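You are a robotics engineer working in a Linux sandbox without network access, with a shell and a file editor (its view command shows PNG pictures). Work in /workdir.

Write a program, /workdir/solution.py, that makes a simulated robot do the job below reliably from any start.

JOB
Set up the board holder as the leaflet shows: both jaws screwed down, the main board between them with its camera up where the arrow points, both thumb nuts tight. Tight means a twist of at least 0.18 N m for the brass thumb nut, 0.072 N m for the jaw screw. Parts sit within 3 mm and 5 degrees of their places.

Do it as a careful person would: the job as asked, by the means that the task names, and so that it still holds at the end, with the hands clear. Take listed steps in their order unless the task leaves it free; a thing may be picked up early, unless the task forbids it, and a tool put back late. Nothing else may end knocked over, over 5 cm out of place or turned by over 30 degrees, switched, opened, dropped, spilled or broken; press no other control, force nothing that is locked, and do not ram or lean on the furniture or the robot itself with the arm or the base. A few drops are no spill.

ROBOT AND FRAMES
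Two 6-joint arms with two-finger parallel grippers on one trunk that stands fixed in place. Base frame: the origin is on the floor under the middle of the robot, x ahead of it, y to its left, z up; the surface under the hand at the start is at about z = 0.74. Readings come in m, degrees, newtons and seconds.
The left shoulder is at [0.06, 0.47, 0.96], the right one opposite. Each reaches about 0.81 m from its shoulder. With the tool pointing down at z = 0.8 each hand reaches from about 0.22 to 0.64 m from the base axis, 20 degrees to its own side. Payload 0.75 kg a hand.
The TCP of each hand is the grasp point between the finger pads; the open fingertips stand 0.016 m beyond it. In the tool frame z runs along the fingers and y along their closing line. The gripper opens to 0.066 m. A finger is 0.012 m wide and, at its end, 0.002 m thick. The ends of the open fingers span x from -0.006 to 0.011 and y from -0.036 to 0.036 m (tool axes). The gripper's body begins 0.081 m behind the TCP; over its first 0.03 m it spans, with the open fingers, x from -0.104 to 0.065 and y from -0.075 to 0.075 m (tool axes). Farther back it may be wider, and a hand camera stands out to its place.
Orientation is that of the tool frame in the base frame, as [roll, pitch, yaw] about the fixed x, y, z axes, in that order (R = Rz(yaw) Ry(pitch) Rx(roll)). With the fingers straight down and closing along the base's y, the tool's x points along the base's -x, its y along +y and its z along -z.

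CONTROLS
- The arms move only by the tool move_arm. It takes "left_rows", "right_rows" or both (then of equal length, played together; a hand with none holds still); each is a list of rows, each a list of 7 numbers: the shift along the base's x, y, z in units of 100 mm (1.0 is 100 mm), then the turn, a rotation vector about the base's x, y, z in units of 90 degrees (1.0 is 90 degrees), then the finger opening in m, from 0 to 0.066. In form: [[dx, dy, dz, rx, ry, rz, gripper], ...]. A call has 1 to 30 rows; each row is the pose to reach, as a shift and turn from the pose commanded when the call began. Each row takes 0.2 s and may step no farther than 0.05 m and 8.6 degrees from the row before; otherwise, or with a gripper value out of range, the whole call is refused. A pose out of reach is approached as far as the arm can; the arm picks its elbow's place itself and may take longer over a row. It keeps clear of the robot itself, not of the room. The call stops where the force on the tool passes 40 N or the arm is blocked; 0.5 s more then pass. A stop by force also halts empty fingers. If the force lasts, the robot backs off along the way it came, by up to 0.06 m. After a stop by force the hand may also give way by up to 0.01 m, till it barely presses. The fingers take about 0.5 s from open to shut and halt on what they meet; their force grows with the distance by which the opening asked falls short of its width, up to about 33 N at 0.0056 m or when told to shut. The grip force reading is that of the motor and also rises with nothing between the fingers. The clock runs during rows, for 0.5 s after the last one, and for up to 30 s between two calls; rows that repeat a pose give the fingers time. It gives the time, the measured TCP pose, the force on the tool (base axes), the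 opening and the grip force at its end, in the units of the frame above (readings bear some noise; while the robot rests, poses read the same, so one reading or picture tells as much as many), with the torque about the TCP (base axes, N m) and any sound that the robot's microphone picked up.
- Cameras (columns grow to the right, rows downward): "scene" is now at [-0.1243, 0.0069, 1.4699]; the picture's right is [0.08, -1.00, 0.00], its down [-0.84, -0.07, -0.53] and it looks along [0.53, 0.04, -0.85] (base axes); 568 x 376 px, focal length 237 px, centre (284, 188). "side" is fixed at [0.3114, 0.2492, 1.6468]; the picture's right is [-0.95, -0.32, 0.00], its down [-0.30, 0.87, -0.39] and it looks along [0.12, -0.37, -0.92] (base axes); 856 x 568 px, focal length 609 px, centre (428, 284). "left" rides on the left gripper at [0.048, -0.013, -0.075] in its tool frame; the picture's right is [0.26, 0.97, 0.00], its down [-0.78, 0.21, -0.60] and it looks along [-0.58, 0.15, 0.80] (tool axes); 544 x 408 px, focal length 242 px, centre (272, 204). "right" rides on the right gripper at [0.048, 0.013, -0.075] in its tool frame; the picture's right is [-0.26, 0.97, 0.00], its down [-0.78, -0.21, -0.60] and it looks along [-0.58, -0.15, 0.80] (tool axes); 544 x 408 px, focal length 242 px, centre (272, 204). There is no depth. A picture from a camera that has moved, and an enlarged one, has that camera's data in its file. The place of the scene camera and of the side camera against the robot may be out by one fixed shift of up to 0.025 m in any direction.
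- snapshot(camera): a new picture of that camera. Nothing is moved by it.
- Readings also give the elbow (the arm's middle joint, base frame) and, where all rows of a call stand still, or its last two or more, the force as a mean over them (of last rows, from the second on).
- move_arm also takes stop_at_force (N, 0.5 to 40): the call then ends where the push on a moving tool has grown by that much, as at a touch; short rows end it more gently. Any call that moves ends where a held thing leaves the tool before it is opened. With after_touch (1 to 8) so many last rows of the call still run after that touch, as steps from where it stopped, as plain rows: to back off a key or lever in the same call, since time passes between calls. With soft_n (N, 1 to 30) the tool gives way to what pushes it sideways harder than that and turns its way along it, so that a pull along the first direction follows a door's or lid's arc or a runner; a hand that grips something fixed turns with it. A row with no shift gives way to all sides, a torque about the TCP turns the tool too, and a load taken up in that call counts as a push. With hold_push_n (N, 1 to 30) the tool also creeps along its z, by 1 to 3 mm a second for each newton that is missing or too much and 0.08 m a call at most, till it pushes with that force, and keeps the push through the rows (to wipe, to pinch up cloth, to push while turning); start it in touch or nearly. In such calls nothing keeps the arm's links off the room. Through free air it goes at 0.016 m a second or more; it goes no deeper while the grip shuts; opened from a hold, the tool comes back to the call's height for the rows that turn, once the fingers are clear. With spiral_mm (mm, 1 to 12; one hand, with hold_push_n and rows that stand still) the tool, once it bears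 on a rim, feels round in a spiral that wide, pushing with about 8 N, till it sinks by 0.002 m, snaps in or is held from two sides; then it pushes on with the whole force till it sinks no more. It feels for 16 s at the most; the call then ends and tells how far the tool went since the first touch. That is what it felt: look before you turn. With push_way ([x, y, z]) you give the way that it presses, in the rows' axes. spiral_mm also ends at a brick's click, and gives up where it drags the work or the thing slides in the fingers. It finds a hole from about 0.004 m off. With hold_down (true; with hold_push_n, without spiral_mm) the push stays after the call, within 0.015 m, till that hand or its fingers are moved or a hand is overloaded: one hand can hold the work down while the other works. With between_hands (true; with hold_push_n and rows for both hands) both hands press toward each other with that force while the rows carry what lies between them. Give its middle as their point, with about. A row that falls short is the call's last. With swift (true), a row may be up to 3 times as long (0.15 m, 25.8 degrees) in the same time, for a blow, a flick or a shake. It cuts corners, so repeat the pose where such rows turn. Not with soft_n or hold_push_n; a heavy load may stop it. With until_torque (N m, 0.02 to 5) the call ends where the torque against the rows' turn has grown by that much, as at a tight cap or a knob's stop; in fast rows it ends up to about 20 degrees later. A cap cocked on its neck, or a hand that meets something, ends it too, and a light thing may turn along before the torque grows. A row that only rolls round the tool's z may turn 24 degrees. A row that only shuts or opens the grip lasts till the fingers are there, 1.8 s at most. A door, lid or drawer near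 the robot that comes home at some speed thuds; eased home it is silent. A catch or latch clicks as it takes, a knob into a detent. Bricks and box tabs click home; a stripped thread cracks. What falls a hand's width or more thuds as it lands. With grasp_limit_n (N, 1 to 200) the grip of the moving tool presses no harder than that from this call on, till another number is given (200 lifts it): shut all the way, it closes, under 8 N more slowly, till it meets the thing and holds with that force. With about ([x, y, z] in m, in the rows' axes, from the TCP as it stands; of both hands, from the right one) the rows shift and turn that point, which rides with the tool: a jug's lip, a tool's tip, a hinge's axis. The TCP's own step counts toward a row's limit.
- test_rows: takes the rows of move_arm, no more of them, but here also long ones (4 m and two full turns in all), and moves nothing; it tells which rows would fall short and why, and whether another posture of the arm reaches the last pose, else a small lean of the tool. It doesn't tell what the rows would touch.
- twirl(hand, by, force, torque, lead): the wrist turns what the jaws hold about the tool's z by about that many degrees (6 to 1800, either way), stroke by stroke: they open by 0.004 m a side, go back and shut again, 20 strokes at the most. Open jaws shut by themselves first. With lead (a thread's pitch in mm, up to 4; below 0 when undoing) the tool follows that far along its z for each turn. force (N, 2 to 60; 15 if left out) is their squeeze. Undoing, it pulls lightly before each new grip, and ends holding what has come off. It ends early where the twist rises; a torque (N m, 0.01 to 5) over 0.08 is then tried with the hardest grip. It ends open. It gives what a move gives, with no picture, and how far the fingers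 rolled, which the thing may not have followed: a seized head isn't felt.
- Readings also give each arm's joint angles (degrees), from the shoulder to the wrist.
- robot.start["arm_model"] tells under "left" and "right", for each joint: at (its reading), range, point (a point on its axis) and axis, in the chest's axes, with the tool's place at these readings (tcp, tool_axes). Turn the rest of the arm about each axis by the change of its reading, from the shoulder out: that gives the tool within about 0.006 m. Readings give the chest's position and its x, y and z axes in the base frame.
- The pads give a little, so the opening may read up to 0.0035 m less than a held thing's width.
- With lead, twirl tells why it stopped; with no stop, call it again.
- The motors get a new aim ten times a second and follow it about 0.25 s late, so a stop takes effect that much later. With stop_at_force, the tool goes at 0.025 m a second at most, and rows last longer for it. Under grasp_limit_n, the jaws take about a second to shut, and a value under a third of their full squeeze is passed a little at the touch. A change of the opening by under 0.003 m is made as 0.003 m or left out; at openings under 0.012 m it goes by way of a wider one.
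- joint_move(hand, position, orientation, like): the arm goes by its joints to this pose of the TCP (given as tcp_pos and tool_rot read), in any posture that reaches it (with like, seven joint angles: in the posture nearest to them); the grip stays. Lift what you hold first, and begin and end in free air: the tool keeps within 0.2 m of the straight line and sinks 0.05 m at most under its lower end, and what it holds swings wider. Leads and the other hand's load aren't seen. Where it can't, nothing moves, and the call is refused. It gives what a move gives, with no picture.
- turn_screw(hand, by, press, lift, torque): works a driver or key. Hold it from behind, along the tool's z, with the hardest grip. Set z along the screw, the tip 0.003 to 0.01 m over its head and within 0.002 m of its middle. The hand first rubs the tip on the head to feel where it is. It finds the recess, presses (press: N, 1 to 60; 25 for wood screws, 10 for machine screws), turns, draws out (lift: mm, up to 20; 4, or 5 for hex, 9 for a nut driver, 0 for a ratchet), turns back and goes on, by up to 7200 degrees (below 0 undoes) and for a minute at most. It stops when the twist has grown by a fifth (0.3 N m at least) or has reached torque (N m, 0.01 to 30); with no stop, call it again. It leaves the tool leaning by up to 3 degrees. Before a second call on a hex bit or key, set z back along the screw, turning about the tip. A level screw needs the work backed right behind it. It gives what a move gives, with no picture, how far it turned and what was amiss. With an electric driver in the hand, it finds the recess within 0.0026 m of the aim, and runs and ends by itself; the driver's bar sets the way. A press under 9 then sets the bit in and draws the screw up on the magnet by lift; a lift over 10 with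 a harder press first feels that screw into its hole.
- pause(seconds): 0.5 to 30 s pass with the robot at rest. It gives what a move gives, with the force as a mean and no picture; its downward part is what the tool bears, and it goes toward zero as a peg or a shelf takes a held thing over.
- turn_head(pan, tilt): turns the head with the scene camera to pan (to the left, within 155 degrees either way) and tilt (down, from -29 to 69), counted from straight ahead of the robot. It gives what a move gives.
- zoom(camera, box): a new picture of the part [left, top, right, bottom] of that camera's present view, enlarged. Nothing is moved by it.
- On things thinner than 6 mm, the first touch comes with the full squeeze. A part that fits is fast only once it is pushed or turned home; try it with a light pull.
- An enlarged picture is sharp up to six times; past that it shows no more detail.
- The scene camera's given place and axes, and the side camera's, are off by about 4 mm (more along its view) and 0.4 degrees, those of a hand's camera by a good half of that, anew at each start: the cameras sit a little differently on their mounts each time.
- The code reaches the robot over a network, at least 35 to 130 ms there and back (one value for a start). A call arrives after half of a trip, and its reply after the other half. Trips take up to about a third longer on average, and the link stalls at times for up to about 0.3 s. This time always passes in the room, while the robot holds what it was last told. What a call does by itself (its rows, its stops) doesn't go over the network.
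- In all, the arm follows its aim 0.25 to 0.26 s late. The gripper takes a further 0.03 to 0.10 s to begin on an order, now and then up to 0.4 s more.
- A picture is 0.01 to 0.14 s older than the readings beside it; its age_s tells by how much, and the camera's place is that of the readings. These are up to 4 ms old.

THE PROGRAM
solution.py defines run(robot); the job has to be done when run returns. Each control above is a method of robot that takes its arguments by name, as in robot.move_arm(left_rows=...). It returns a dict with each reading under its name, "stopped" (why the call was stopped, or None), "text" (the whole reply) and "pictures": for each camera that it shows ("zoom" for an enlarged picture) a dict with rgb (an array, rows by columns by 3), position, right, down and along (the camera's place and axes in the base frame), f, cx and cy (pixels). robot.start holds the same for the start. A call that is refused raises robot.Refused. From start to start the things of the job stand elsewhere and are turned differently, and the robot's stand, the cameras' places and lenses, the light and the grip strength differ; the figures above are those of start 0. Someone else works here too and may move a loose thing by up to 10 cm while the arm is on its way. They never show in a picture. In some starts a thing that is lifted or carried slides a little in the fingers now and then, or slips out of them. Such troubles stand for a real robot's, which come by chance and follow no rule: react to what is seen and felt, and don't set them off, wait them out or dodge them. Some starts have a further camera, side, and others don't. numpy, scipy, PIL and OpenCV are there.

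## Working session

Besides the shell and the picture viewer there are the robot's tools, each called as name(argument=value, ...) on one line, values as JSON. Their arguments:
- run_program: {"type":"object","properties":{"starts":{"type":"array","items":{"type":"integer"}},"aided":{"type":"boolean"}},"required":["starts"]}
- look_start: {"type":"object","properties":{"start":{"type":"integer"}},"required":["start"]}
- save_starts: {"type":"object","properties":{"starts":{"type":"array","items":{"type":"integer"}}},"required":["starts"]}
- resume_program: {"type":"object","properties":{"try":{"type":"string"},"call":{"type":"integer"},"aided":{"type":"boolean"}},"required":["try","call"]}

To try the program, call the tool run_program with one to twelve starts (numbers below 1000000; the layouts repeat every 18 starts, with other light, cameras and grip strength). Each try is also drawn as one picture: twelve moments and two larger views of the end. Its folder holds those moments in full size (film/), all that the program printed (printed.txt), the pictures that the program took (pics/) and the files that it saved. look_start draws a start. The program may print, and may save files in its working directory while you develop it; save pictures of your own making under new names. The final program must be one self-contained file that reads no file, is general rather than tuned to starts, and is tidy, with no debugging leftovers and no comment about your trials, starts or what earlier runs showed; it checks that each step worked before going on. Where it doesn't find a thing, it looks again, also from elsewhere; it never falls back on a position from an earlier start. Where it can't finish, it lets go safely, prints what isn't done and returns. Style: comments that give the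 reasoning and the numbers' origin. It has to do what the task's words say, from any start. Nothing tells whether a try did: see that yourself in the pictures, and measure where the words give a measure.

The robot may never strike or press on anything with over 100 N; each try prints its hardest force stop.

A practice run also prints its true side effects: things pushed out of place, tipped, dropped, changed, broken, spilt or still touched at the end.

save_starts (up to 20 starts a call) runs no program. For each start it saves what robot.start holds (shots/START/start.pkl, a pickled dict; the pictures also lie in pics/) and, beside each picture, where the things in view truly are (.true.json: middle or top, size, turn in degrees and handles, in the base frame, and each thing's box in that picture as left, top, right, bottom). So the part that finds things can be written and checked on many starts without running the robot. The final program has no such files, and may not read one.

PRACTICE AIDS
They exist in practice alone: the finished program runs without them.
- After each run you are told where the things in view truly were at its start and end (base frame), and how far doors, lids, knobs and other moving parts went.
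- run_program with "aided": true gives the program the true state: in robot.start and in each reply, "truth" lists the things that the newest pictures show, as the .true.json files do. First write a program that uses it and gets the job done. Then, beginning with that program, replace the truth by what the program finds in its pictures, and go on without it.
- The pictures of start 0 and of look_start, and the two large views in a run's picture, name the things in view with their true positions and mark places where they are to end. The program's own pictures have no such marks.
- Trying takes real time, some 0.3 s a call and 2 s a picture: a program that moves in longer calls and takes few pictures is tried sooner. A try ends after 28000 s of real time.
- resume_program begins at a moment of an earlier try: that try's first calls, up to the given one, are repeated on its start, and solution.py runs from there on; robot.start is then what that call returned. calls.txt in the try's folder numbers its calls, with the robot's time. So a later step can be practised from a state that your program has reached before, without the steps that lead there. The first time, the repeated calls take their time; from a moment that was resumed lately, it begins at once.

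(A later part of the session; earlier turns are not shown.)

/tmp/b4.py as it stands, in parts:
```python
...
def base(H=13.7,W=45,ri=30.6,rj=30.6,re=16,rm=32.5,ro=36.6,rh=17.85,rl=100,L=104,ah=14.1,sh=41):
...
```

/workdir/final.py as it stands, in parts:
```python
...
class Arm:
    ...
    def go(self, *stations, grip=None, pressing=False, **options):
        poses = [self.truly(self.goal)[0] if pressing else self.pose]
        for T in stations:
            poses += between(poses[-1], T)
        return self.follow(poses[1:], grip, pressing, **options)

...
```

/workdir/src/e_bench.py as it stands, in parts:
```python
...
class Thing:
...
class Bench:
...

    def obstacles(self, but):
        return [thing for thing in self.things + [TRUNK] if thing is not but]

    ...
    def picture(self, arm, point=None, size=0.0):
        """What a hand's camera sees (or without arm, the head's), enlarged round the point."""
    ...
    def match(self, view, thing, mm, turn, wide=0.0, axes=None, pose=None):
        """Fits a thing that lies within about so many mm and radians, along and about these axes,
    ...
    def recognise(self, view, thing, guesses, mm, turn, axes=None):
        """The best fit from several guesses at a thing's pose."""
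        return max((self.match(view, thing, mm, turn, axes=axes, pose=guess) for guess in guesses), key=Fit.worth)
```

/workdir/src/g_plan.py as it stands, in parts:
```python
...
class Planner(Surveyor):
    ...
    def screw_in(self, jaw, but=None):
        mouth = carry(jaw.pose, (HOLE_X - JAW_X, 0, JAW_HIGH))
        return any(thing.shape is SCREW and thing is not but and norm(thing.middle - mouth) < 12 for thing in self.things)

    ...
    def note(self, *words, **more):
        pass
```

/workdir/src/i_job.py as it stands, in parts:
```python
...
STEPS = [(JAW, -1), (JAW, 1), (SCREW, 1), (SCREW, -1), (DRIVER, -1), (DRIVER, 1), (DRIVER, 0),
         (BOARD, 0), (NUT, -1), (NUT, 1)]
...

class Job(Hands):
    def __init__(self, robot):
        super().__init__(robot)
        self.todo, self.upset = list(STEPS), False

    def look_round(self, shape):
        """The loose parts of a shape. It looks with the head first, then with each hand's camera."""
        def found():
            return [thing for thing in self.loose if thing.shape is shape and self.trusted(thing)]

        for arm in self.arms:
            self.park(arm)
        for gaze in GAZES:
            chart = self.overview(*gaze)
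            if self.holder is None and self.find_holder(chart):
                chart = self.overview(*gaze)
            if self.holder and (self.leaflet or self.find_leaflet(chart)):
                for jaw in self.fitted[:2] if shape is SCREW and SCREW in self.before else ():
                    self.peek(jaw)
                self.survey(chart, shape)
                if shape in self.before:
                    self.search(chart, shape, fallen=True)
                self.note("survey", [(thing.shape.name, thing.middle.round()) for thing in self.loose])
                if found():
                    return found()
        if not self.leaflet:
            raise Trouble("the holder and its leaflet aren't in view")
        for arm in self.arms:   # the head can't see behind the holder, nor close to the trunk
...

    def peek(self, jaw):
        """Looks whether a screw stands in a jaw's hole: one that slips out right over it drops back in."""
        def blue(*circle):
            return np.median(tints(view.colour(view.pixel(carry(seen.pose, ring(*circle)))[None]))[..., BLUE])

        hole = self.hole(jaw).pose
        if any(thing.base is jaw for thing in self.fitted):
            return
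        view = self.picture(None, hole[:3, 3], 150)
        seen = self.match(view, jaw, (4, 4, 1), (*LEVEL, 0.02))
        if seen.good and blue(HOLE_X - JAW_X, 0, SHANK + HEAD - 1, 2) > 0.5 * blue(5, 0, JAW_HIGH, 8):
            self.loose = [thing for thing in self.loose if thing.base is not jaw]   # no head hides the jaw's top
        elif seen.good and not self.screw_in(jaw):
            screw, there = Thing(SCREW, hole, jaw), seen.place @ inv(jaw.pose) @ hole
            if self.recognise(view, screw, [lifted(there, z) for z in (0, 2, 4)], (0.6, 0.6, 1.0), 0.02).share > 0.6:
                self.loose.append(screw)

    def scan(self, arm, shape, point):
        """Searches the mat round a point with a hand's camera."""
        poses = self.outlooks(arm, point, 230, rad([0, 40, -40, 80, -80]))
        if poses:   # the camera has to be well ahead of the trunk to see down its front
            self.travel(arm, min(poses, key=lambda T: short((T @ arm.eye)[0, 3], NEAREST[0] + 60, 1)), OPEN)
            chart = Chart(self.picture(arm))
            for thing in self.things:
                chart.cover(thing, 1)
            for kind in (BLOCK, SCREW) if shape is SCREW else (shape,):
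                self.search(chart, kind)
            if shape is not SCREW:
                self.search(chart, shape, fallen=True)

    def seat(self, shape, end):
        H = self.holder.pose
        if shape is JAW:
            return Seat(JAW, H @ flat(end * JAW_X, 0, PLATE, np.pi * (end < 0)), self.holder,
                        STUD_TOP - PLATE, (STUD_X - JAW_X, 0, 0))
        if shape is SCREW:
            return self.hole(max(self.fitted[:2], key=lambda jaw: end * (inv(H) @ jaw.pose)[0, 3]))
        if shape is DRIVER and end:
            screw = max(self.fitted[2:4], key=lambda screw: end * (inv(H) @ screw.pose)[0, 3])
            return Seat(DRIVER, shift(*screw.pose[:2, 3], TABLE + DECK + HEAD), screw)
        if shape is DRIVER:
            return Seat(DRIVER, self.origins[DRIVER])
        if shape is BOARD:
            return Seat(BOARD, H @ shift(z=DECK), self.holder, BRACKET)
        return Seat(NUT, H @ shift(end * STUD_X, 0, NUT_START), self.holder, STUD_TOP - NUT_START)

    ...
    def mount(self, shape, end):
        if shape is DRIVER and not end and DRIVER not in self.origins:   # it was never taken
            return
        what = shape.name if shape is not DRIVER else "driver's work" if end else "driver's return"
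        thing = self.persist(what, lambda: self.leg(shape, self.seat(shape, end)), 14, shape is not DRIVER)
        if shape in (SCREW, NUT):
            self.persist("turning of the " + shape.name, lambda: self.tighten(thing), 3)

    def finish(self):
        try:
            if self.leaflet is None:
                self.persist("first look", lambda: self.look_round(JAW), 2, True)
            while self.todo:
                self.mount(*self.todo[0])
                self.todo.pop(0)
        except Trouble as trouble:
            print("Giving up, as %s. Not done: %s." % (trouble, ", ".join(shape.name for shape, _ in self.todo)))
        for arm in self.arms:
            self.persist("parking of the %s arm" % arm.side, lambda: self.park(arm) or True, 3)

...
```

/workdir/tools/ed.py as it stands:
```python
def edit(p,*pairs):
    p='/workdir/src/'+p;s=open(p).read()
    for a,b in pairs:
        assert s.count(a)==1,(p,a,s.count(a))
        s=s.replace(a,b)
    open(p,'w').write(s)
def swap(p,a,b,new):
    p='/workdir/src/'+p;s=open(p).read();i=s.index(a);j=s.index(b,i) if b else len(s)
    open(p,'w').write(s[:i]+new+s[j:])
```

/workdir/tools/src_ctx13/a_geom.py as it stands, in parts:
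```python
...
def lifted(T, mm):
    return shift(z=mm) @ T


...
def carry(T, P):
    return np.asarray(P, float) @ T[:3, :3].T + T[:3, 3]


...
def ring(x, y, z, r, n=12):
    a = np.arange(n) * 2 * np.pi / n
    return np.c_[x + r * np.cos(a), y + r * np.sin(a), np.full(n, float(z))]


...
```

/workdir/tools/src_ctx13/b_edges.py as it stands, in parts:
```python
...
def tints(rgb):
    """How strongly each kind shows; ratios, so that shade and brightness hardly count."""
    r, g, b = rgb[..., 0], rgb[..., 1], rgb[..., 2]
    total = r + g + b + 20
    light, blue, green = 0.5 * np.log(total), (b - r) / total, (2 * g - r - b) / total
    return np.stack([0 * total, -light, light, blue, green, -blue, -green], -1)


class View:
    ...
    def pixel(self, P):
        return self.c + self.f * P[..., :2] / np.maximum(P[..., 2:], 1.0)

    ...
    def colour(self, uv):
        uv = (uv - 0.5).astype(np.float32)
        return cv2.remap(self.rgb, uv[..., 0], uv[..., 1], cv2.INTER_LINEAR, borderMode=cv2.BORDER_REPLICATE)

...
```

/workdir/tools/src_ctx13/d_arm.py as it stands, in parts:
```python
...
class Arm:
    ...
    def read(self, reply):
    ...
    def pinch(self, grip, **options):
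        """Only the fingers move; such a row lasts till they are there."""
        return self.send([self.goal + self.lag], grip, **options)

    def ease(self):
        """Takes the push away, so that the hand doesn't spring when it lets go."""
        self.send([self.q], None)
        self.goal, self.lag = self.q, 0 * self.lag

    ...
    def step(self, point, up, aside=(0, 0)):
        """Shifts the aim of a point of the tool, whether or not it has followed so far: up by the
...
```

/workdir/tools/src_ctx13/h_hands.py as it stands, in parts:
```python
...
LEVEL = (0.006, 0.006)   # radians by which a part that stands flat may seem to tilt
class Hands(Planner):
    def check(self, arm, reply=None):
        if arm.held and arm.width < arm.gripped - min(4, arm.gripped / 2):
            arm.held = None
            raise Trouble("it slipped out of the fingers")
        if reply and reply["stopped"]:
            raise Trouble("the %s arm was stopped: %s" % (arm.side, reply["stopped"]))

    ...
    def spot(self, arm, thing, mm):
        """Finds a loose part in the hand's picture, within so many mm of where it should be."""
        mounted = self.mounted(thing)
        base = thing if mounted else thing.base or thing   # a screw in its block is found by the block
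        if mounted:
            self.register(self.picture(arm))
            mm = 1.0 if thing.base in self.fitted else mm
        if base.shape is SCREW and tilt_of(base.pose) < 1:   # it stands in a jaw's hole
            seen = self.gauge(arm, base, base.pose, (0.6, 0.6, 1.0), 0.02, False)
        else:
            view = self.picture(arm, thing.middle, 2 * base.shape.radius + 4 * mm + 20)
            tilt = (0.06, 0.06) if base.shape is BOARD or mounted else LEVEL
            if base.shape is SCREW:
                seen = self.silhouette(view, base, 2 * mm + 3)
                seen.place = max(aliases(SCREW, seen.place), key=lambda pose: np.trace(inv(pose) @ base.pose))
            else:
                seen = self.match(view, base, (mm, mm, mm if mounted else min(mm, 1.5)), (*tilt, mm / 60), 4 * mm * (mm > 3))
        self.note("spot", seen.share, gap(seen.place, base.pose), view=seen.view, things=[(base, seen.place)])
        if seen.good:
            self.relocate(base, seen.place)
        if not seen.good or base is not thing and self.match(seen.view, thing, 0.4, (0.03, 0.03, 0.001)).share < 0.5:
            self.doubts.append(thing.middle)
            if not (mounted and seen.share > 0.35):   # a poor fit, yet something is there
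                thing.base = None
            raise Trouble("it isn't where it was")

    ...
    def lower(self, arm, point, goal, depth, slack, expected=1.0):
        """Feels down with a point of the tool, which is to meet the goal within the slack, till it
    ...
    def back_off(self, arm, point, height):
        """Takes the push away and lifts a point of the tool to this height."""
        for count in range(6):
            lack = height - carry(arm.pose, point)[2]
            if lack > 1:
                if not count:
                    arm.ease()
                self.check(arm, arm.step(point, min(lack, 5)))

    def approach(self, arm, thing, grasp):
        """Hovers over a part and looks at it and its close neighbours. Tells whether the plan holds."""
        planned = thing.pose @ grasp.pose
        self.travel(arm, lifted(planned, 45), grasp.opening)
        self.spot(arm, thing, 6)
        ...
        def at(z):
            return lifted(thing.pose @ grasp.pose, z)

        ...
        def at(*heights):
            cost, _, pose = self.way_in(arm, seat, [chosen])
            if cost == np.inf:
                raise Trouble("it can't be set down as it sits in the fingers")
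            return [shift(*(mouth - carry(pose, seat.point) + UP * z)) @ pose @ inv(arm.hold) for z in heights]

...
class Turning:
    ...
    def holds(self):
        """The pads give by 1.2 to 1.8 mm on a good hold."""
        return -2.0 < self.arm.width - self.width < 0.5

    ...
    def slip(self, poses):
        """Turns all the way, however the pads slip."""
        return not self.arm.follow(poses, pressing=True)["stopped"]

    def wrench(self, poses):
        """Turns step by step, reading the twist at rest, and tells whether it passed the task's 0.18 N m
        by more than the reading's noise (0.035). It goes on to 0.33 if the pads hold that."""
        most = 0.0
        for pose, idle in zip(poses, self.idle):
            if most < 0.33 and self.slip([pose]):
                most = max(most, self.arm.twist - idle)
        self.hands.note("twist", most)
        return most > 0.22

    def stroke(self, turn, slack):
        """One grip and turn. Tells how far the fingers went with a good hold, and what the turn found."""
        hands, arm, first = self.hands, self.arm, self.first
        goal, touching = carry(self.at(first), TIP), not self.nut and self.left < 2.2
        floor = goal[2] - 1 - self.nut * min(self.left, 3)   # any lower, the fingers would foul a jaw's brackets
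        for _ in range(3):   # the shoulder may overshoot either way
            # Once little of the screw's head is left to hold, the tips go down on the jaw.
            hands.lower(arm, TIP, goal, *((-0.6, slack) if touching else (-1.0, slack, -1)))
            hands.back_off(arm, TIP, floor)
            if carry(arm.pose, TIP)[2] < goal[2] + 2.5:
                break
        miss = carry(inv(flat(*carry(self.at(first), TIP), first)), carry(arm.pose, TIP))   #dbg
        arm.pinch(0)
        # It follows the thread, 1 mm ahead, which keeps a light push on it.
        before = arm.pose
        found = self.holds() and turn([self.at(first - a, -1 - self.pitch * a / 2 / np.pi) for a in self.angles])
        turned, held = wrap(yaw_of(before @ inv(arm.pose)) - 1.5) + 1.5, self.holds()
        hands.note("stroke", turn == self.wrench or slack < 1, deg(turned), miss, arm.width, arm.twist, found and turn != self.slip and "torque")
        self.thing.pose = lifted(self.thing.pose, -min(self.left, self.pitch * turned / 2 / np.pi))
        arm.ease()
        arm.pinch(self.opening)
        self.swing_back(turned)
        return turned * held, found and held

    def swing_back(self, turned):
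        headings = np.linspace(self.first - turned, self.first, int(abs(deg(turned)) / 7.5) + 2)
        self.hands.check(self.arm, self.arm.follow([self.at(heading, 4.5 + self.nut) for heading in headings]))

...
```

```bash
cd /workdir; cat > /tmp/e.py <<'E'
exec(open('tools/ed.py').read())
edit('h_hands.py',('''            hands.lower(arm, TIP, goal, *((-0.6, slack) if touching else (-1.0, slack, -1)))
            hands.back_off(arm, TIP, floor)
            if carry(arm.pose, TIP)[2] < goal[2] + 2.5:
                break''','''            free = hands.lower(arm, TIP, goal, *((-0.6, slack) if touching else (-1.0, slack, -1)))
            hands.back_off(arm, TIP, floor)
            high = carry(arm.pose, TIP)[2] - goal[2]
            if high < 2.5 or not free:
                break'''),
('''        self.swing_back(turned)
        return''','''        self.swing_back(turned, max(0.0, high - 1))   # clear of whatever the tips have come down on
        return'''),
('def swing_back(self, turned):','def swing_back(self, turned, higher=0.0):'),('self.at(heading, 4.5 + self.nut)','self.at(heading, 4.5 + self.nut + higher)'),
('''        self.note("spot", seen''','''            # The driver's black flanks show poorly against the fingers; it helps if it is just where it was seen.
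            seen.good |= base.shape is DRIVER and mm < 3 and seen.share > 0.56 and norm(gap(seen.place, base.pose)[:3]) < mm
        self.note("spot", seen'''))
edit('e_bench.py',('''    def obstacles(self''','''    def fitted_at(self, shape, end):
        """The part of a shape that is fitted at this end of the holder, if any."""
        back = inv(self.holder.pose)
        return next((thing for thing in self.fitted if thing.shape is shape and end * (back @ thing.pose)[0, 3] > 0), None)

    def obstacles(self'''))
edit('i_job.py',('''class Job(Hands):''','''class Setback(Exception):
    """A step that was done has come undone; the exception holds that step."""


class Job(Hands):'''),
('''                for jaw in self.fitted[:2] if shape is SCREW and SCREW in self.before else ():
                    self.peek(jaw)
''','''                for end in (-1, 1) if shape is SCREW else ():
                    self.peek(end)
'''),
('''            return self.hole(max(self.fitted[:2], key=lambda jaw: end * (inv(H) @ jaw.pose)[0, 3]))''','''            return self.hole(self.fitted_at(JAW, end))'''),
('''max(self.fitted[2:4], key=lambda screw: end * (inv(H) @ screw.pose)[0, 3])''','''self.fitted_at(SCREW, end)'''),
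('''            while self.todo:
                self.mount(*self.todo[0])
                self.todo.pop(0)
        except Trouble as trouble:
            print("Giving up, as %s. Not done: %s." % (trouble, ", ".join(shape.name for shape, _ in self.todo)))
''','''            for _ in range(len(STEPS) + 6):   # enough for three setbacks
                try:
                    if self.todo:
                        self.mount(*self.todo[0])
                        self.todo.pop(0)
                except Setback as setback:
                    print("A %s has come off its place and is fitted again." % setback.args[0].name)
                    self.todo.insert(0, setback.args)
        except Trouble as trouble:
            print("Giving up, as %s." % trouble)
        if self.todo:
            print("Not done: %s." % ", ".join(shape.name for shape, _ in self.todo))
'''))
swap('i_job.py','    def peek(self, jaw):','    def scan(self','''    def peek(self, end):
        """Looks whether a jaw without its screw is still on its stud, and whether a screw stands in
        its hole after all: one that slips out right over it drops back in."""
        def blue(*circle):
            return np.median(tints(view.colour(view.pixel(carry(seen.pose, ring(*circle)))[None]))[..., BLUE])

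        if self.fitted_at(SCREW, end):
            return
        jaw = self.fitted_at(JAW, end)
        hole = self.hole(jaw).pose
        view = self.picture(None, hole[:3, 3], 150)
        seen = self.match(view, jaw, (4, 4, 1), (*LEVEL, 0.02))
        self.note("peek", seen.share, seen.count, gap(seen.place, jaw.pose))
        if seen.share < 0.45:
            self.fitted.remove(jaw)
            raise Setback(JAW, end)
        if seen.good and blue(HOLE_X - JAW_X, 0, SHANK + HEAD - 1, 2) > 0.5 * blue(5, 0, JAW_HIGH, 8):
            self.loose = [thing for thing in self.loose if thing.base is not jaw]   # no head hides the jaw's top
        elif seen.good and SCREW in self.before and not self.screw_in(jaw):
            screw, there = Thing(SCREW, hole, jaw), seen.place @ inv(jaw.pose) @ hole
            if self.recognise(view, screw, [lifted(there, z) for z in (0, 2, 4)], (0.6, 0.6, 1.0), 0.02).share > 0.6:
                self.loose.append(screw)

''')
E
python /tmp/e.py; grep -n "fitted" src/*.py | cut -c1-170; ls runs/111_start104/*.pkl | tr '\n' ' '; grep -n "^c119[7-9]\|^c120\|^c121" runs/111_start104/log.txt | head -5
```

```text
src/e_bench.py:37:        self.fitted, self.loose, self.clutter = [], [], []   # on the holder; to be fetched; in the way
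src/e_bench.py:43:        return [self.holder] * bool(self.holder) + self.fitted + self.loose + self.clutter
src/e_bench.py:45:    def fitted_at(self, shape, end):
src/e_bench.py:46:        """The part of a shape that is fitted at this end of the holder, if any."""
src/e_bench.py:48:        return next((thing for thing in self.fitted if thing.shape is shape and end * (back @ thing.pose)[0, 3] > 0), None)
src/e_bench.py:54:        return thing.base in [self.holder, *self.fitted]
src/e_bench.py:85:        return [(solid, back @ thing.pose, 1.2) for thing in [TRUNK, self.holder, *self.fitted, *self.loose]
src/e_bench.py:89:        """Fits the holder in a hand's picture and teaches the arm by it. Tells whether it fitted."""
src/f_survey.py:44:    fitted as a smooth surface, so that neither the light nor the camera's colour cast matters."""
src/f_survey.py:217:                   for thing in [self.holder, *self.fitted] for solid in thing.shape.solids[:1]):
src/f_survey.py:268:        upon = [thing for thing in [self.holder, *self.fitted] if thing.shape is not shape] * fallen
src/f_survey.py:281:        missing = COUNT[shape] - sum(thing.shape is shape and self.trusted(thing) for thing in self.fitted + self.loose)
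src/g_plan.py:196:        for jaw in self.fitted if shape is SCREW else ():
src/h_hands.py:85:            mm = 1.0 if thing.base in self.fitted else mm
src/i_job.py:61:        if self.fitted_at(SCREW, end):
src/i_job.py:63:        jaw = self.fitted_at(JAW, end)
src/i_job.py:69:            self.fitted.remove(jaw)
src/i_job.py:97:            return self.hole(self.fitted_at(JAW, end))
src/i_job.py:99:            screw = self.fitted_at(SCREW, end)
src/i_job.py:166:            self.fitted.append(thing)
src/i_job.py:225:                    print("A %s has come off its place and is fitted again." % setback.args[0].name)
runs/111_start104/ck101_mount.pkl runs/111_start104/ck1060_mount.pkl runs/111_start104/ck1097_put.pkl runs/111_start104/ck1157_put.pkl runs/111_start104/ck1235_put.pkl runs/111_start104/ck1286_put.pkl runs/111_start104/ck1318_tighten.pkl runs/111_start104/ck140_put.pkl runs/111_start104/ck1827_mount.pkl runs/111_start104/ck1856_put.pkl runs/111_start104/ck187_mount.pkl runs/111_start104/ck18_mount.pkl runs/111_start104/ck1968_mount.pkl runs/111_start104/ck1968_put.pkl runs/111_start104/ck2076_mount.pkl runs/111_start104/ck2076_put.pkl runs/111_start104/ck2137_put.pkl runs/111_start104/ck2169_mount.pkl runs/111_start104/ck217_put.pkl runs/111_start104/ck2200_put.pkl runs/111_start104/ck2267_put.pkl runs/111_start104/ck2337_put.pkl runs/111_start104/ck2402_put.pkl runs/111_start104/ck2481_put.pkl runs/111_start104/ck2625_put.pkl runs/111_start104/ck2698_put.pkl runs/111_start104/ck2788_put.pkl runs/111_start104/ck2855_put.pkl runs/111_start104/ck285_put.pkl runs/111_start104/ck2932_put.pkl runs/111_start104/ck317_tighten.pkl runs/111_start104/ck3213_put.pkl runs/111_start104/ck58_put.pkl 69:c121 reg r True [0.4 -1.7 -0.3 0.1 -0.2 -0.1] (h74 l10)
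926:c1197 gauge 0.12 [5.6 -0.1 4.5 -0.3 1.1 -0.0] #64
927:c1197 !! sits it isn't to be seen in its place
928:c1212 survey nut(462,-220,747) nut(557,-379,747) ard(380,-156,746) ock(465,133,748) rew(470,35,744)
929:c1212 plan 10.76 left 5.00 False
```

```bash
cd /workdir; echo /workdir/runs/111_start104/ck1157_put.pkl > resume.txt; echo "screw" > steps.txt; cat > probe.py <<'E'
def probe(job,*args):
    for arm in job.arms:
        arm.held=None;arm.read(job.robot.start);arm.goal,arm.lag=arm.q,np.zeros(6)
        if not arm.parked: arm.commanded=arm.told[:3,:3];arm.grip=19.
    job.upset=True;job.tighten=lambda t:True
    job.finish()
E
```

```text
(no output)
```

resume_program(try="111_start104", call=1195)

```text
start 104: the program ran to its end; ended at 1363 s after 0 calls; force stops 2, the hardest at 40 N; side effects: none; picture: runs/113_start104/film.png
truly, at the start (base frame, m): blue holder jaw middle [0.543, 0.156, 0.748], turned 21.0 degrees; blue holder jaw middle [0.545, -0.291, 0.748], turned -19.0 degrees; green main board middle [0.385, -0.151, 0.748], turned -89.0 degrees; jaw screw middle [0.47, 0.155, 0.755], turned -90.0 degrees; jaw screw middle [0.453, 0.043, 0.743], turned 9.0 degrees; brass thumb nut middle [0.467, -0.216, 0.746], turned -99.0 degrees; brass thumb nut middle [0.562, -0.374, 0.746], turned -98.0 degrees; stubby screwdriver middle [0.374, 0.051, 0.756], turned -69.0 degrees; leaflet middle [0.721, -0.089, 0.873], turned -90.0 degrees
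truly, at the end (base frame, m): blue holder jaw middle [0.48, -0.048, 0.759], turned -180.0 degrees; blue holder jaw middle [0.535, -0.146, 0.762], turned -90.0 degrees; green main board middle [0.385, -0.151, 0.748], turned -89.0 degrees; jaw screw middle [0.535, -0.166, 0.759], turned -6.0 degrees; jaw screw middle [0.476, 0.038, 0.743], turned -144.0 degrees; brass thumb nut middle [0.467, -0.216, 0.746], turned -99.0 degrees; brass thumb nut middle [0.562, -0.374, 0.746], turned -98.0 degrees; stubby screwdriver middle [0.374, 0.051, 0.756], turned -69.0 degrees; leaflet middle [0.721, -0.089, 0.873], turned -90.0 degrees; yellow screwdriver middle [0.417, -0.785, 0.81], turned 137.0 degrees
le "<string>", line 55, in run
  File "<string>", line 6, in probe
  File "/workdir/src/i_job.py", line 222, in finish
    self.mount(*self.todo[0])
    ~~~~~~~~~~^^^^^^^^^^^^^^^
  File "<string>", line 37, in g
  File "<string>", line 32, in _save
  File "<string>", line 42, in dump
AttributeError: Can't get local object 'probe.<locals>.<lambda>'
```

```bash
cd /workdir; sed -i 's/job.tighten=lambda t:True/Job.tighten=lambda s,t:True/' probe.py; cat probe.py
```

```text
def probe(job,*args):
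    for arm in job.arms:
        arm.held=None;arm.read(job.robot.start);arm.goal,arm.lag=arm.q,np.zeros(6)
        if not arm.parked: arm.commanded=arm.told[:3,:3];arm.grip=19.
    job.upset=True;Job.tighten=lambda s,t:True
    job.finish()
```

resume_program(try="111_start104", call=1195)

```text
start 104: the program ran to its end; ended at 1621 s after 264 calls; force stops 0; side effects: none; picture: runs/114_start104/film.png
truly, at the start (base frame, m): blue holder jaw middle [0.543, 0.156, 0.748], turned 21.0 degrees; blue holder jaw middle [0.545, -0.291, 0.748], turned -19.0 degrees; green main board middle [0.385, -0.151, 0.748], turned -89.0 degrees; jaw screw middle [0.47, 0.155, 0.755], turned -90.0 degrees; jaw screw middle [0.453, 0.043, 0.743], turned 9.0 degrees; brass thumb nut middle [0.467, -0.216, 0.746], turned -99.0 degrees; brass thumb nut middle [0.562, -0.374, 0.746], turned -98.0 degrees; stubby screwdriver middle [0.374, 0.051, 0.756], turned -69.0 degrees; leaflet middle [0.721, -0.089, 0.873], turned -90.0 degrees
truly, at the end (base frame, m): blue holder jaw middle [0.535, -0.008, 0.762], turned 90.0 degrees; blue holder jaw middle [0.535, -0.146, 0.762], turned -90.0 degrees; green main board middle [0.385, -0.151, 0.748], turned -89.0 degrees; jaw screw middle [0.535, -0.166, 0.759], turned -6.0 degrees; jaw screw middle [0.535, 0.01, 0.764], turned -55.0 degrees; brass thumb nut middle [0.467, -0.216, 0.746], turned -99.0 degrees; brass thumb nut middle [0.562, -0.374, 0.746], turned -98.0 degrees; stubby screwdriver middle [0.374, 0.051, 0.756], turned -69.0 degrees; yellow screwdriver middle [0.417, -0.785, 0.81], turned 137.0 degrees
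A jaw has come off its place and is fitted again.
```

```bash
cd /workdir; rm -f probe.py steps.txt; tools/sum.sh runs/114_start104 | cut -c1-400; grep "peek\|survey" runs/114_start104/log.txt | cut -c1-170; awk -F'[c ]' '$2>=1255 && $2<=1292' runs/111_start60/log.txt | cut -c1-230 | grep -v "  step"
```

```text
## runs/114_start104
c1157 screw -1 t=0/0: 
c1163 jaw -1 t=1369/5: p5 pick r (h90l0) put-mat p1 pick r (h0l-35) put cd-27.4 
c1279 screw -1 t=1485/110: p9 pick l (h-59l15) put-mat p3 pick l (h-150l34) put ccd-8.2 end t=1620/203
c1163 peek 0.24 51 [-6.7 3.5 0.9 -0.1 -1.6 0.4]
c1177 survey nut(462,-220,747) nut(557,-379,747) ard(380,-155,746) ock(465,133,748) jaw(480,-53,751)
c1231 survey jaw(401,-257,746) nut(557,-379,747) nut(462,-220,747) ard(380,-155,746) ock(465,133,748) rew(470,35,744)
c1286 peek 0.98 180 [-0.64 -0.83 0.49 -0.02 -0.19 -0.01]
c1294 survey nut(462,-220,747) nut(557,-379,747) ard(380,-155,746) ock(465,132,748) rew(470,35,744)
c1336 peek 0.98 180 [-0.63 -0.83 0.48 -0.03 -0.19 -0.01]
c1343 survey nut(462,-220,747) nut(557,-379,747) ard(380,-156,746) ock(465,133,748) rew(382,171,744)
c1269 STOP stopped in row 1 (left hand): the held thing left the tool; the commanded pose is now the measured one
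c1285 twist 0.27
c1285 stroke True 178.44 [1.6 0.9 -1.2] 0.00 0.10 torque
c1288 STOP stopped in row 22 (left hand): the force on the tool passed its limit at 58 N (the readings are from after the stop); the commanded pose is now the measured one
c1288 !! tighten the left arm was stopped: stopped in row 22 (left hand): the force on the tool passed its limit at 58 N (the readings are from after the stop); the commanded pose is now the measured one
c1290 == tighten thumb nut t=1677/1349
c1290 sweep 1.67 left [0.0 20.0 -160.0]
```

```bash
cd /workdir; python - <<'E'
import json,numpy as np
np.set_printoptions(precision=1,suppress=True,linewidth=200)
for l in open('/workdir/runs/111_start60/moves.txt'):
    m=json.loads(l)
    if 1252<=m[0]<=1290:
        q0,g0,l0,g,lag,q,play=map(np.array,m[6:13]);print(m[0],int(m[2]),int(m[3]),m[4],'g-q',g-q,'F',m[-1],'tw',m[-3])
E
awk -F'[c ]' '$2>=1150 && $2<=1262' runs/111_start60/log.txt | cut -c1-130 | tail -22; tools/sum.sh runs/111_start60 | tail -2
```

```text
1252 1 0 1 g-q [ 0.1 -0.1  0.1 -0.2 -0.2 -2. ] F [-12.0, 11.4, 2.0] tw 0.26
1253 1 0 1 g-q [ 0.1  0.  -0.  -0.2 -0.1 -2.7] F [-9.1, 9.5, 2.6] tw 0.37
1256 0 0 5 g-q [ 0.1  0.5 -0.6 -0.   0.4  0.1] F [9.7, -9.6, -5.1] tw 0.02
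1257 1 0 1 g-q [ 0.   0.4 -0.8 -0.   0.5  0. ] F [0.6, -0.2, 3.5] tw 0.03
1258 1 0 1 g-q [ 0.   0.3 -0.7 -0.   0.2 -0. ] F [-2.0, 2.5, 3.1] tw 0.02
1259 1 0 1 g-q [ 0.   0.1 -0.8 -0.   0.1 -0. ] F [-5.9, 6.1, 2.1] tw 0.0
1261 1 0 1 g-q [ 0.1  0.2 -0.4  0.  -0.1 -1.4] F [-6.9, 7.1, 3.4] tw 0.2
1262 1 0 1 g-q [ 0.2  0.1 -0.2  0.  -0.1 -1.1] F [-10.1, 10.8, 1.7] tw 0.09
1263 1 0 1 g-q [ 0.3  0.1 -0.3  0.  -0.1 -0.8] F [-9.9, 10.1, 1.8] tw 0.1
1264 1 0 1 g-q [ 0.3  0.1 -0.2 -0.  -0.2 -2.3] F [-11.4, 11.2, 2.9] tw 0.29
1265 1 0 1 g-q [ 0.4  0.1 -0.2  0.  -0.3 -1.9] F [-11.1, 11.9, 4.0] tw 0.28
1266 1 0 1 g-q [ 0.5  0.1 -0.3  0.4 -0.1 -0.7] F [-4.9, 6.5, 2.6] tw 0.12
1267 1 0 1 g-q [ 0.7  0.1 -0.2  0.3 -0.  -1.4] F [-8.0, 9.6, 1.8] tw 0.16
1268 1 0 1 g-q [ 1.9  0.1 -0.   0.6  0.2 -0.6] F [-4.4, 8.8, 2.3] tw -0.05
1269 1 1 1 g-q [0. 0. 0. 0. 0. 0.] F [-2.4, 2.6, -0.2] tw -0.02
1270 1 0 1 g-q [ 2.  -0.2  0.2  0.5  0.2 -0.3] F [0.2, 6.8, 1.7] tw 0.12
1271 1 0 1 g-q [ 2.1 -0.4  0.6  0.5  0.   0.2] F [-2.3, 9.7, 1.2] tw 0.01
1272 1 0 1 g-q [ 2.2 -0.6  0.8  0.2 -0.1 -0.1] F [1.9, 6.1, 0.6] tw 0.07
1273 1 0 1 g-q [ 2.3 -0.4  0.6  0.   0.3  0.1] F [4.8, 3.8, -1.3] tw 0.07
1274 1 0 1 g-q [ 2.2 -0.4  0.7  0.   0.   0.3] F [2.2, 4.3, 2.6] tw -0.02
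1275 1 0 1 g-q [ 2.3 -0.3  0.5 -0.2  0.2  0.7] F [-0.1, 8.7, 1.7] tw -0.03
1276 1 0 1 g-q [ 2.3 -0.9  1.6 -0.5 -1.1  0.8] F [-0.7, 8.2, 2.9] tw 0.0
1277 1 0 1 g-q [ 2.3 -0.7  1.2 -0.7 -0.8  1.2] F [-2.2, 8.8, 0.7] tw -0.04
1278 1 0 1 g-q [ 2.4 -0.8  1.4 -0.9 -1.1  1.6] F [-3.4, 8.4, 2.1] tw -0.09
1279 1 0 1 g-q [ 2.3 -1.   1.8 -0.9 -1.5  1.5] F [-2.9, 10.2, 3.2] tw -0.04
1280 1 0 1 g-q [ 2.2 -1.2  2.1 -0.9 -1.7  1.4] F [7.4, -1.2, 4.8] tw -0.03
1281 1 0 1 g-q [ 2.2 -1.1  2.1 -0.9 -1.9  1.1] F [-3.0, 6.9, 2.8] tw 0.05
1282 1 0 1 g-q [ 2.2 -1.5  2.9 -0.9 -2.8  1. ] F [-0.6, 6.8, 3.0] tw 0.04
1283 1 0 1 g-q [ 2.3 -1.5  2.9 -1.  -2.7  1.2] F [6.8, -1.4, 3.0] tw -0.02
1284 1 0 1 g-q [ 2.3 -1.4  2.9 -0.9 -2.9  1.1] F [18.7, -13.3, -6.8] tw 0.01
1285 1 0 1 g-q [ 2.3 -1.4  2.9 -0.8 -3.   1. ] F [10.8, -4.9, -7.2] tw 0.1
1288 0 1 25 g-q [0. 0. 0. 0. 0. 0.] F [-2.0, 1.1, 0.6] tw 0.01
1290 0 0 2 g-q [ 0.2 -0.4  0.1 -0.2  1.5 -0.2] F [1.0, -0.8, -6.1] tw 0.02
c1169   step False [-0.7 1.1] 1.36
c1195 twist 0.08
c1195 stroke True 179.71 [1.2 0.2 0.2] 26.50 -0.01 False
c1199   step False [-1.6 1.3] 6.90
c1200   step False [-1.2 0.6] 4.29
c1226 twist 0.12
c1226 stroke True 179.74 [2.2 2.0 -1.2] 26.20 0.09 False
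c1230   step False [-0.4 1.4] 9.87
c1231   step False [-1.4 -0.0] 4.94
c1232   step False [-1.7 -0.1] 4.14
c1240 twist 0.34
c1240 stroke True 48.45 [1.3 0.9 0.1] 27.00 0.33 torque
c1244   step False [-0.50 0.83] 6.56
c1245   step True [-2.0 1.0] 1.99
c1246   step True [-2.5 1.6] 1.82
c1247   step True [-2.1 1.0] 2.00
c1248   step False [0.61 -0.22] 1.76
c1253 twist 0.35
c1253 stroke True 25.86 [-0.05 -0.69 -0.22] 26.70 0.37 torque
c1257   step False [-1.7 2.5] 7.69
c1258   step False [-1.0 1.5] 3.99
c1259   step False [-1.0 1.1] 2.12
c993 thumb nut -1 t=1276/1068: p0 pick l (h73l-15) put cd-8.2 sweep l[0 100 -80] idle-0.05..0.08 <<c1269 STOP stopped in row 1 (left hand): the held thing left the tool; the commanded pose is now the measured >> <<c1288 STOP stopped in row 22 (left hand): the force on the tool passed its limit at 58 N (the readings are fro>> <<c1288 !! tighten the left arm was stopped: stopped in row 22 (left hand): the force on the tool passed its lim>> run10 care5 t.08 t.12 t.34 t.35 t.27 sweep l[0 20 -160] idle-0.06..0.07 
c1375 thumb nut 1 t=1774/1417: p0 pick r (h63l0) put cd-9.2 sweep r[0 70 -110] idle-0.04..0.06 run10 care8 t.34 t.40 t.36 t.07 t.15 t.38 t.57 t.36 end t=2148/1709
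```

```bash
cd /workdir; cat > /tmp/e.py <<'E'
exec(open('tools/ed.py').read())
edit('h_hands.py',('''            if most < 0.33 and self.slip([pose]):
                most = max(most, self.arm.twist - idle)
''','''            if most > 0.33 or not self.slip([pose]) or not self.holds():
                break
            most = max(most, self.arm.twist - idle)
'''),
('''        arm.ease()
        arm.pinch(self.opening)
        self.swing_back(turned, max(0.0, high - 1))   # clear of whatever the tips have come down on
''','''        arm.ease()
        if arm.width < self.width / 2:   # the fingers have shut beside it, so they get clear before they open
            high = 13.0
            hands.check(arm, arm.go(lifted(arm.pose, 6), lifted(arm.pose, 18)))
        arm.pinch(self.opening)
        self.swing_back(turned, max(0.0, high - 1))   # over whatever the tips have come down on
'''))
E
python /tmp/e.py; python build.py; python tools/drvplan.py 1 2 9 6 10 2>&1 | cut -c1-260
```

```text
2292 lines
1 40s l g21[17]>(290,70,-150) | l DRIVE[10] t404 0..-119 | l g0[20]>(400,120,29) | r DRIVE[9] t0 4..-115 | r g0[14]>(400,120,29) | l g21[4]>(223,194,-58)
2 13s l g32[21]>(540,-60,74) | r DRIVE[11] t404 119..0 | r DRIVE[2] t0 4..-115 | r g0[16]>(540,-60,74) | l g32[6]>(208,186,-83)
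9 29s l g32[19]>(430,200,-165) | l DRIVE[10] t404 0..-119 | l g0[20]>(250,140,120) | r DRIVE[9] t0 4..-115 | r g0[18]>(470,30,90) | l g31[7]>(216,207,-79)
6 20s l DRIVE[13] t404 -69..-180 | l DRIVE[3] t0 0..-114 | l g0[7]>(300,290,-90)
10 26s l DRIVE[11] t404 4..-115 | l DRIVE[13] t1203 0..-109 | l g0[7]>(295,159,-91)
```

run_program(starts=[126,111,112,113,116,125], aided=true)

```text
start 126: the program ran to its end; ended at 2217 s after 1776 calls; force stops 1, the hardest at 92 N; side effects: none; picture: runs/115_start126/film.png
truly, at the start (base frame, m): blue holder jaw middle [0.502, 0.169, 0.748], turned 127.0 degrees; blue holder jaw middle [0.485, -0.205, 0.748], turned 13.0 degrees; green main board middle [0.334, 0.076, 0.742], turned -103.0 degrees; jaw screw middle [0.42, 0.205, 0.755], turned -90.0 degrees; jaw screw middle [0.42, 0.169, 0.755], turned -90.0 degrees; brass thumb nut middle [0.412, -0.186, 0.746], turned -58.0 degrees; brass thumb nut middle [0.444, -0.313, 0.746], turned 1.0 degrees; stubby screwdriver middle [0.328, 0.217, 0.756], turned -102.0 degrees
truly, at the end (base frame, m): blue holder jaw middle [0.485, 0.042, 0.762], turned 90.0 degrees; blue holder jaw middle [0.485, -0.096, 0.762], turned -89.0 degrees; green main board middle [0.484, -0.027, 0.768], turned -90.0 degrees; jaw screw middle [0.485, -0.116, 0.759], turned -104.0 degrees; jaw screw middle [0.485, 0.06, 0.759], turned 13.0 degrees; brass thumb nut middle [0.485, 0.032, 0.773], turned 144.0 degrees; brass thumb nut middle [0.485, -0.088, 0.773], turned -140.0 degrees; stubby screwdriver middle [0.331, 0.215, 0.756], turned -102.0 degrees; yellow screwdriver middle [0.367, -0.735, 0.81], turned 137.0 degrees
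The screw: it isn't to be seen in its place.
The screw: it isn't where it was.
The screw: it isn't where it was.
The screw: it isn't where it was.

start 111: the program ran to its end; ended at 1246 s after 1181 calls; force stops 0; side effects: none; picture: runs/115_start111/film.png
truly, at the start (base frame, m): blue holder jaw middle [0.68, 0.22, 0.748], turned -173.0 degrees; blue holder jaw middle [0.567, -0.173, 0.748], turned 8.0 degrees; green main board middle [0.34, 0.035, 0.742], turned -87.0 degrees; jaw screw middle [0.47, 0.255, 0.755], turned -90.0 degrees; jaw screw middle [0.47, 0.219, 0.755], turned -90.0 degrees; brass thumb nut middle [0.384, -0.058, 0.746], turned 87.0 degrees; brass thumb nut middle [0.331, -0.143, 0.746], turned -77.0 degrees; stubby screwdriver middle [0.359, 0.159, 0.756], turned -71.0 degrees
truly, at the end (base frame, m): blue holder jaw middle [0.535, 0.091, 0.762], turned 90.0 degrees; blue holder jaw middle [0.535, -0.047, 0.762], turned -90.0 degrees; green main board middle [0.34, 0.035, 0.742], turned -87.0 degrees; jaw screw middle [0.535, -0.065, 0.759], turned 10.0 degrees; jaw screw middle [0.637, -0.024, 0.743], turned -90.0 degrees; brass thumb nut middle [0.384, -0.058, 0.746], turned 87.0 degrees; brass thumb nut middle [0.331, -0.143, 0.746], turned -77.0 degrees; stubby screwdriver middle [0.359, 0.159, 0.756], turned -71.0 degrees; yellow screwdriver middle [0.418, -0.685, 0.81], turned 137.0 degrees
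The screw: it slipped out of the fingers.
The screw: no hand can take it there.
The screw: no loose screw is to be had.
The screw: no hand can take it there.
The screw: no loose screw is to be had.
The screw: no hand can take it there.
The screw: no loose screw is to be had.
The screw: no hand can take it there.
The screw: no loose screw is to be had.
The screw: no hand can take it there.
The screw: no loose screw is to be had.
The screw: no hand can take it there.
The screw: no loose screw is to be had.
The screw: no hand can take it there.
The screw: no loose screw is to be had.
Giving up, as the screw can't be done.
Not done: screw, driver, driver, driver, board, thumb nut, thumb nut.

start 112: the program ran to its end; ended at 2294 s after 1895 calls; force stops 0; side effects: none; picture: runs/115_start112/film.png
truly, at the start (base frame, m): blue holder jaw middle [0.537, 0.067, 0.748], turned 151.0 degrees; blue holder jaw middle [0.572, -0.363, 0.748], turned -98.0 degrees; green main board middle [0.357, -0.095, 0.75], turned -119.0 degrees; jaw screw middle [0.47, 0.105, 0.755], turned -90.0 degrees; jaw screw middle [0.47, 0.069, 0.755], turned -90.0 degrees; brass thumb nut middle [0.43, -0.317, 0.746], turned -144.0 degrees; brass thumb nut middle [0.412, -0.372, 0.746], turned -104.0 degrees; stubby screwdriver middle [0.339, 0.062, 0.756], turned -82.0 degrees
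truly, at the end (base frame, m): blue holder jaw middle [0.535, -0.058, 0.762], turned 90.0 degrees; blue holder jaw middle [0.535, -0.196, 0.762], turned -90.0 degrees; green main board middle [0.534, -0.127, 0.768], turned -90.0 degrees; jaw screw middle [0.535, -0.04, 0.759], turned 10.0 degrees; jaw screw middle [0.535, -0.216, 0.759], turned 152.0 degrees; brass thumb nut middle [0.535, -0.068, 0.773], turned 14.0 degrees; brass thumb nut middle [0.535, -0.188, 0.773], turned 117.0 degrees; stubby screwdriver middle [0.339, 0.063, 0.756], turned -82.0 degrees

start 113: the program ran to its end; ended at 2647 s after 2279 calls; force stops 0; side effects: none; picture: runs/115_start113/film.png
truly, at the start (base frame, m): blue holder jaw middle [0.542, 0.242, 0.748], turned -167.0 degrees; blue holder jaw middle [0.634, -0.196, 0.748], turned -24.0 degrees; green main board middle [0.445, -0.117, 0.742], turned -64.0 degrees; jaw screw middle [0.47, 0.255, 0.755], turned -90.0 degrees; jaw screw middle [0.47, 0.219, 0.755], turned -90.0 degrees; brass thumb nut middle [0.56, -0.134, 0.746], turned -90.0 degrees; brass thumb nut middle [0.531, -0.243, 0.746], turned -114.0 degrees; stubby screwdriver middle [0.368, 0.276, 0.756], turned -113.0 degrees
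truly, at the end (base frame, m): blue holder jaw middle [0.535, 0.091, 0.762], turned 91.0 degrees; blue holder jaw middle [0.535, -0.046, 0.762], turned -90.0 degrees; green main board middle [0.535, 0.022, 0.768], turned -90.0 degrees; jaw screw middle [0.535, -0.066, 0.759], turned 10.0 degrees; jaw screw middle [0.535, 0.11, 0.759], turned -119.0 degrees; brass thumb nut middle [0.535, 0.082, 0.773], turned 122.0 degrees; brass thumb nut middle [0.535, -0.038, 0.773], turned 33.0 degrees; stubby screwdriver middle [0.368, 0.273, 0.756], turned -114.0 degrees; yellow screwdriver middle [0.417, -0.685, 0.81], turned 137.0 degrees
The jaw: it isn't where it was.
The screw: it can't be set down as it sits in the fingers.

start 116: the program ran to its end; ended at 2151 s after 1675 calls; force stops 0; side effects: none; picture: runs/115_start116/film.png
truly, at the start (base frame, m): blue holder jaw middle [0.426, 0.185, 0.748], turned -176.0 degrees; blue holder jaw middle [0.476, -0.284, 0.748], turned -30.0 degrees; green main board middle [0.317, -0.036, 0.742], turned -59.0 degrees; jaw screw middle [0.37, 0.155, 0.755], turned -90.0 degrees; jaw screw middle [0.37, 0.119, 0.755], turned -90.0 degrees; brass thumb nut middle [0.328, -0.216, 0.746], turned -89.0 degrees; brass thumb nut middle [0.42, -0.377, 0.746], turned -143.0 degrees; stubby screwdriver middle [0.308, 0.086, 0.756], turned -65.0 degrees
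truly, at the end (base frame, m): blue holder jaw middle [0.435, -0.009, 0.762], turned 90.0 degrees; blue holder jaw middle [0.435, -0.147, 0.762], turned -90.0 degrees; green main board middle [0.435, -0.078, 0.768], turned -90.0 degrees; jaw screw middle [0.435, 0.01, 0.759], turned 32.0 degrees; jaw screw middle [0.435, -0.165, 0.759], turned 128.0 degrees; brass thumb nut middle [0.435, -0.018, 0.773], turned 39.0 degrees; brass thumb nut middle [0.435, -0.137, 0.773], turned -90.0 degrees; stubby screwdriver middle [0.307, 0.089, 0.756], turned -65.0 degrees; yellow screwdriver middle [0.318, -0.785, 0.81], turned 137.0 degrees

start 125: the program ran to its end; ended at 2799 s after 2414 calls; force stops 2, the hardest at 40 N; side effects: none; picture: runs/115_start125/film.png
truly, at the start (base frame, m): blue holder jaw middle [0.615, 0.273, 0.748], turned -152.0 degrees; blue holder jaw middle [0.521, -0.182, 0.748], turned -7.0 degrees; green main board middle [0.343, 0.013, 0.748], turned -101.0 degrees; jaw screw middle [0.47, 0.255, 0.755], turned -90.0 degrees; jaw screw middle [0.47, 0.219, 0.755], turned -90.0 degrees; brass thumb nut middle [0.397, -0.116, 0.746], turned -72.0 degrees; brass thumb nut middle [0.433, -0.221, 0.746], turned -104.0 degrees; stubby screwdriver middle [0.342, 0.172, 0.756], turned -72.0 degrees
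truly, at the end (base frame, m): blue holder jaw middle [0.535, 0.092, 0.762], turned 90.0 degrees; blue holder jaw middle [0.535, -0.046, 0.762], turned -90.0 degrees; green main board middle [0.535, 0.023, 0.768], turned -90.0 degrees; jaw screw middle [0.535, 0.111, 0.759], turned 148.0 degrees; jaw screw middle [0.535, -0.065, 0.759], turned 113.0 degrees; brass thumb nut middle [0.535, 0.082, 0.773], turned -94.0 degrees; brass thumb nut middle [0.535, -0.037, 0.773], turned 101.0 degrees; stubby screwdriver middle [0.342, 0.173, 0.756], turned -71.0 degrees; yellow screwdriver middle [0.418, -0.685, 0.81], turned 137.0 degrees
The jaw: it slipped out of the fingers.
The screw: it isn't to be seen in its place.
A jaw has come off its place and is fitted again.
The jaw: it slipped out of the fingers.
The screw: it isn't where it was.
The screw: it isn't where it was.
The board: it slipped out of the fingers.
```

```bash
cd /workdir; tools/sum.sh runs/115_start126 runs/115_start125 | sed 's/; the commanded[^>]*//; s/(the readings[^>]*//' | cut -c1-900; tools/sum.sh runs/115_start111 | cut -c1-520
```

```text
## runs/115_start126
c16 jaw -1 t=12/20: p-0 p0 pick l (h-142l-15) put cd-27.7 
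c87 jaw 1 t=78/70: p-0 p-0 pick r (h103l0) put cd-27.8 
c163 screw 1 t=152/123: p4 pick l (h-164l9) put cd-7.9 <<c224 STOP stopped in row 3 (left hand): the force on the tool passed its limit at 92 N >> gauge0.29#21 gauge0.29#22 gauge0.29#23 <<c232 !! sits it isn't to be seen in its place>> p9 spot0.50#24 p1 pick r (h59l27) held0.71#29 put held0.70#30 held0.70#31 cd-6.8 sweep r[10 170 -10] run15 care0  
c455 screw -1 t=559/441: p9 spot0.37#43 p11 spot0.51#44 p0 pick l (h-179l9) put cd-7.1 sweep l[20 20 -120] run18 care0  
c819 driver -1 t=1022/806: p10 pick l (h78l-43) held0.69#62 stance2,4,4,4,15,-105 held0.71#63 idle-0.04..0.19 held0.71#65 held0.71#66 [21 steps max0.42 -76,42>-76,13] 
c938 driver 1 t=1156/956: p25 put p12 pick r (h149l-42) held0.69#72 stance6,7,7,7,105,-15 idle-0.02..0.22 [9 steps max0.36 -74,13>-104,13] 
c1052 driver 0 t=1297/1105: p11 put p0 pick l (h89l0) put 
c1126 board 0 t=1383/1177: p0 pick r (h77l10) put cd-4.5 
c1191 thumb nut -1 t=1435/1217: p1 pick r (h-14l-28) put ccd-7.8 sweep l[20 10 -100] idle-0.01..0.09 run17 care5 t.07 t.07 t.37 t.42 t.44 
c1534 thumb nut 1 t=1873/1501: p0 pick r (h15l0) put cd-9.5 sweep r[0 200 20] idle-0.05..0.06 run11 care4 t.17 t.33 t.39 t.41 end t=2217/1732
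## runs/115_start125
c16 jaw -1 t=11/19: p0 p0 pick l (h-152l-14) put cd-27.6 
c91 jaw 1 t=86/78: p0 p1 pick r (h82l20) put <<c129 STOP stopped in row 2 (right hand): the held thing left the tool>> <<c129 !! put it slipped out of the fingers>> p1 pick r (h-97l-27) put cd-28.1 
c203 screw 1 t=199/159: p5 pick l (h30l-42) put cd-8.0 <<c269 STOP stopped in row 1 (left hand): the force on the tool passed its limit at 40 N >> gauge0.00#24 gauge0.00#25 gauge0.00#26 <<c278 !! sits it isn't to be seen in its place>> 
c286 jaw 1 t=277/218: p4 pick r (h179l-28) put-mat <<c320 STOP stopped in row 9 (right hand): the held thing left the tool>> <<c320 !! put it slipped out of the fingers>> p1 pick r (h172l-14) put cd-28.0 
c393 screw 1 t=387/306: p5 p5 pick l (h-104l-43) put cd-7.0 sweep r[20 90 -10] run26 care0  
c789 screw -1 t=870/662: p9 spot0.31#54 p9 pick r (h75l0) put-mat p3 pick l (h-90l34) put cd-7.7 sweep l[10 50 -120] <<c1000 STOP stopped in row 14 (left hand): the force on the tool passed its limit at 40 N >> <<c1024 STOP stopped in row 1 (left hand): the held thing left the tool>> run17 care0  
c1125 driver -1 t=1324/1057: p14 pick l (h-72l0) spot0.70#76 put p11 pick l (h-60l-43) held0.68#80 stance3,4,4,4,20,-100 held0.71#81 idle-0.04..0.18 held0.70#83 [14 steps max0.36 -179,144>148,144] 
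c1272 driver 1 t=1495/1230: p21 put p10 pick r (h-150l-42) held0.71#88 stance3,4,4,4,100,-20 idle-0.16..0.15 held0.71#91 [18 steps max0.41 148,144>148,113] held0.71#93 
c1386 driver 0 t=1638/1385: p10 put p0 pick l (h29l0) put 
c1468 board 0 t=1727/1455: p5 pick r (h-11l35) <<c1494 STOP stopped in row 7 (right hand): the held thing left the tool>> <<c1494 !! pick it slipped out of the fingers>> p6 p6 pick r (h82l0) put-mat p3 pick r (h-60l-35) put cd-5.4 
c1608 thumb nut -1 t=1855/1548: p1 pick l (h104l-28) put cd-8.1 sweep l[20 20 -100] idle-0.02..0.12 run15 care5 t.09 t.06 t.29 t.37 t.44 
c1992 thumb nut 1 t=2305/1838: p0 pick r (h-179l20) put cd-9.6 sweep r[28 90 -10] idle-0.04..0.08 run18 care6 t.05 t.09 t.06 t.39 t.33 t.37 end t=2798/2159
## runs/115_start111
c16 jaw -1 t=12/21: p1 p2 pick l (h-172l-28) put cd-26.8 
c94 jaw 1 t=99/82: p1 p0 pick r (h98l19) put cd-26.4 
c168 screw 1 t=173/135: p5 pick l (h-105l-45) put <<c205 STOP stopped in row 19 (left hand): the held thing left the tool; the commanded pose is now the measured >> <<c205 !! put it slipped out of the fingers>> p5 pick l (h30l-43) put cd-7.7 sweep r[20 90 -10] run26 care0  
c526 screw -1 t=654/495: scan scan scan scan scan scan scan scan scan scan scan scan scan scan scan scan scan scan scan scan scan scan scan scan scan scan scan scan scan scan scan scan scan scan scan scan scan scan scan scan scan scan scan scan scan scan scan scan scan scan scan scan scan scan scan scan scan scan scan scan scan scan scan scan scan scan scan scan scan scan <<c1179 !! mount the screw can't be done>> end t=1246/979
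```

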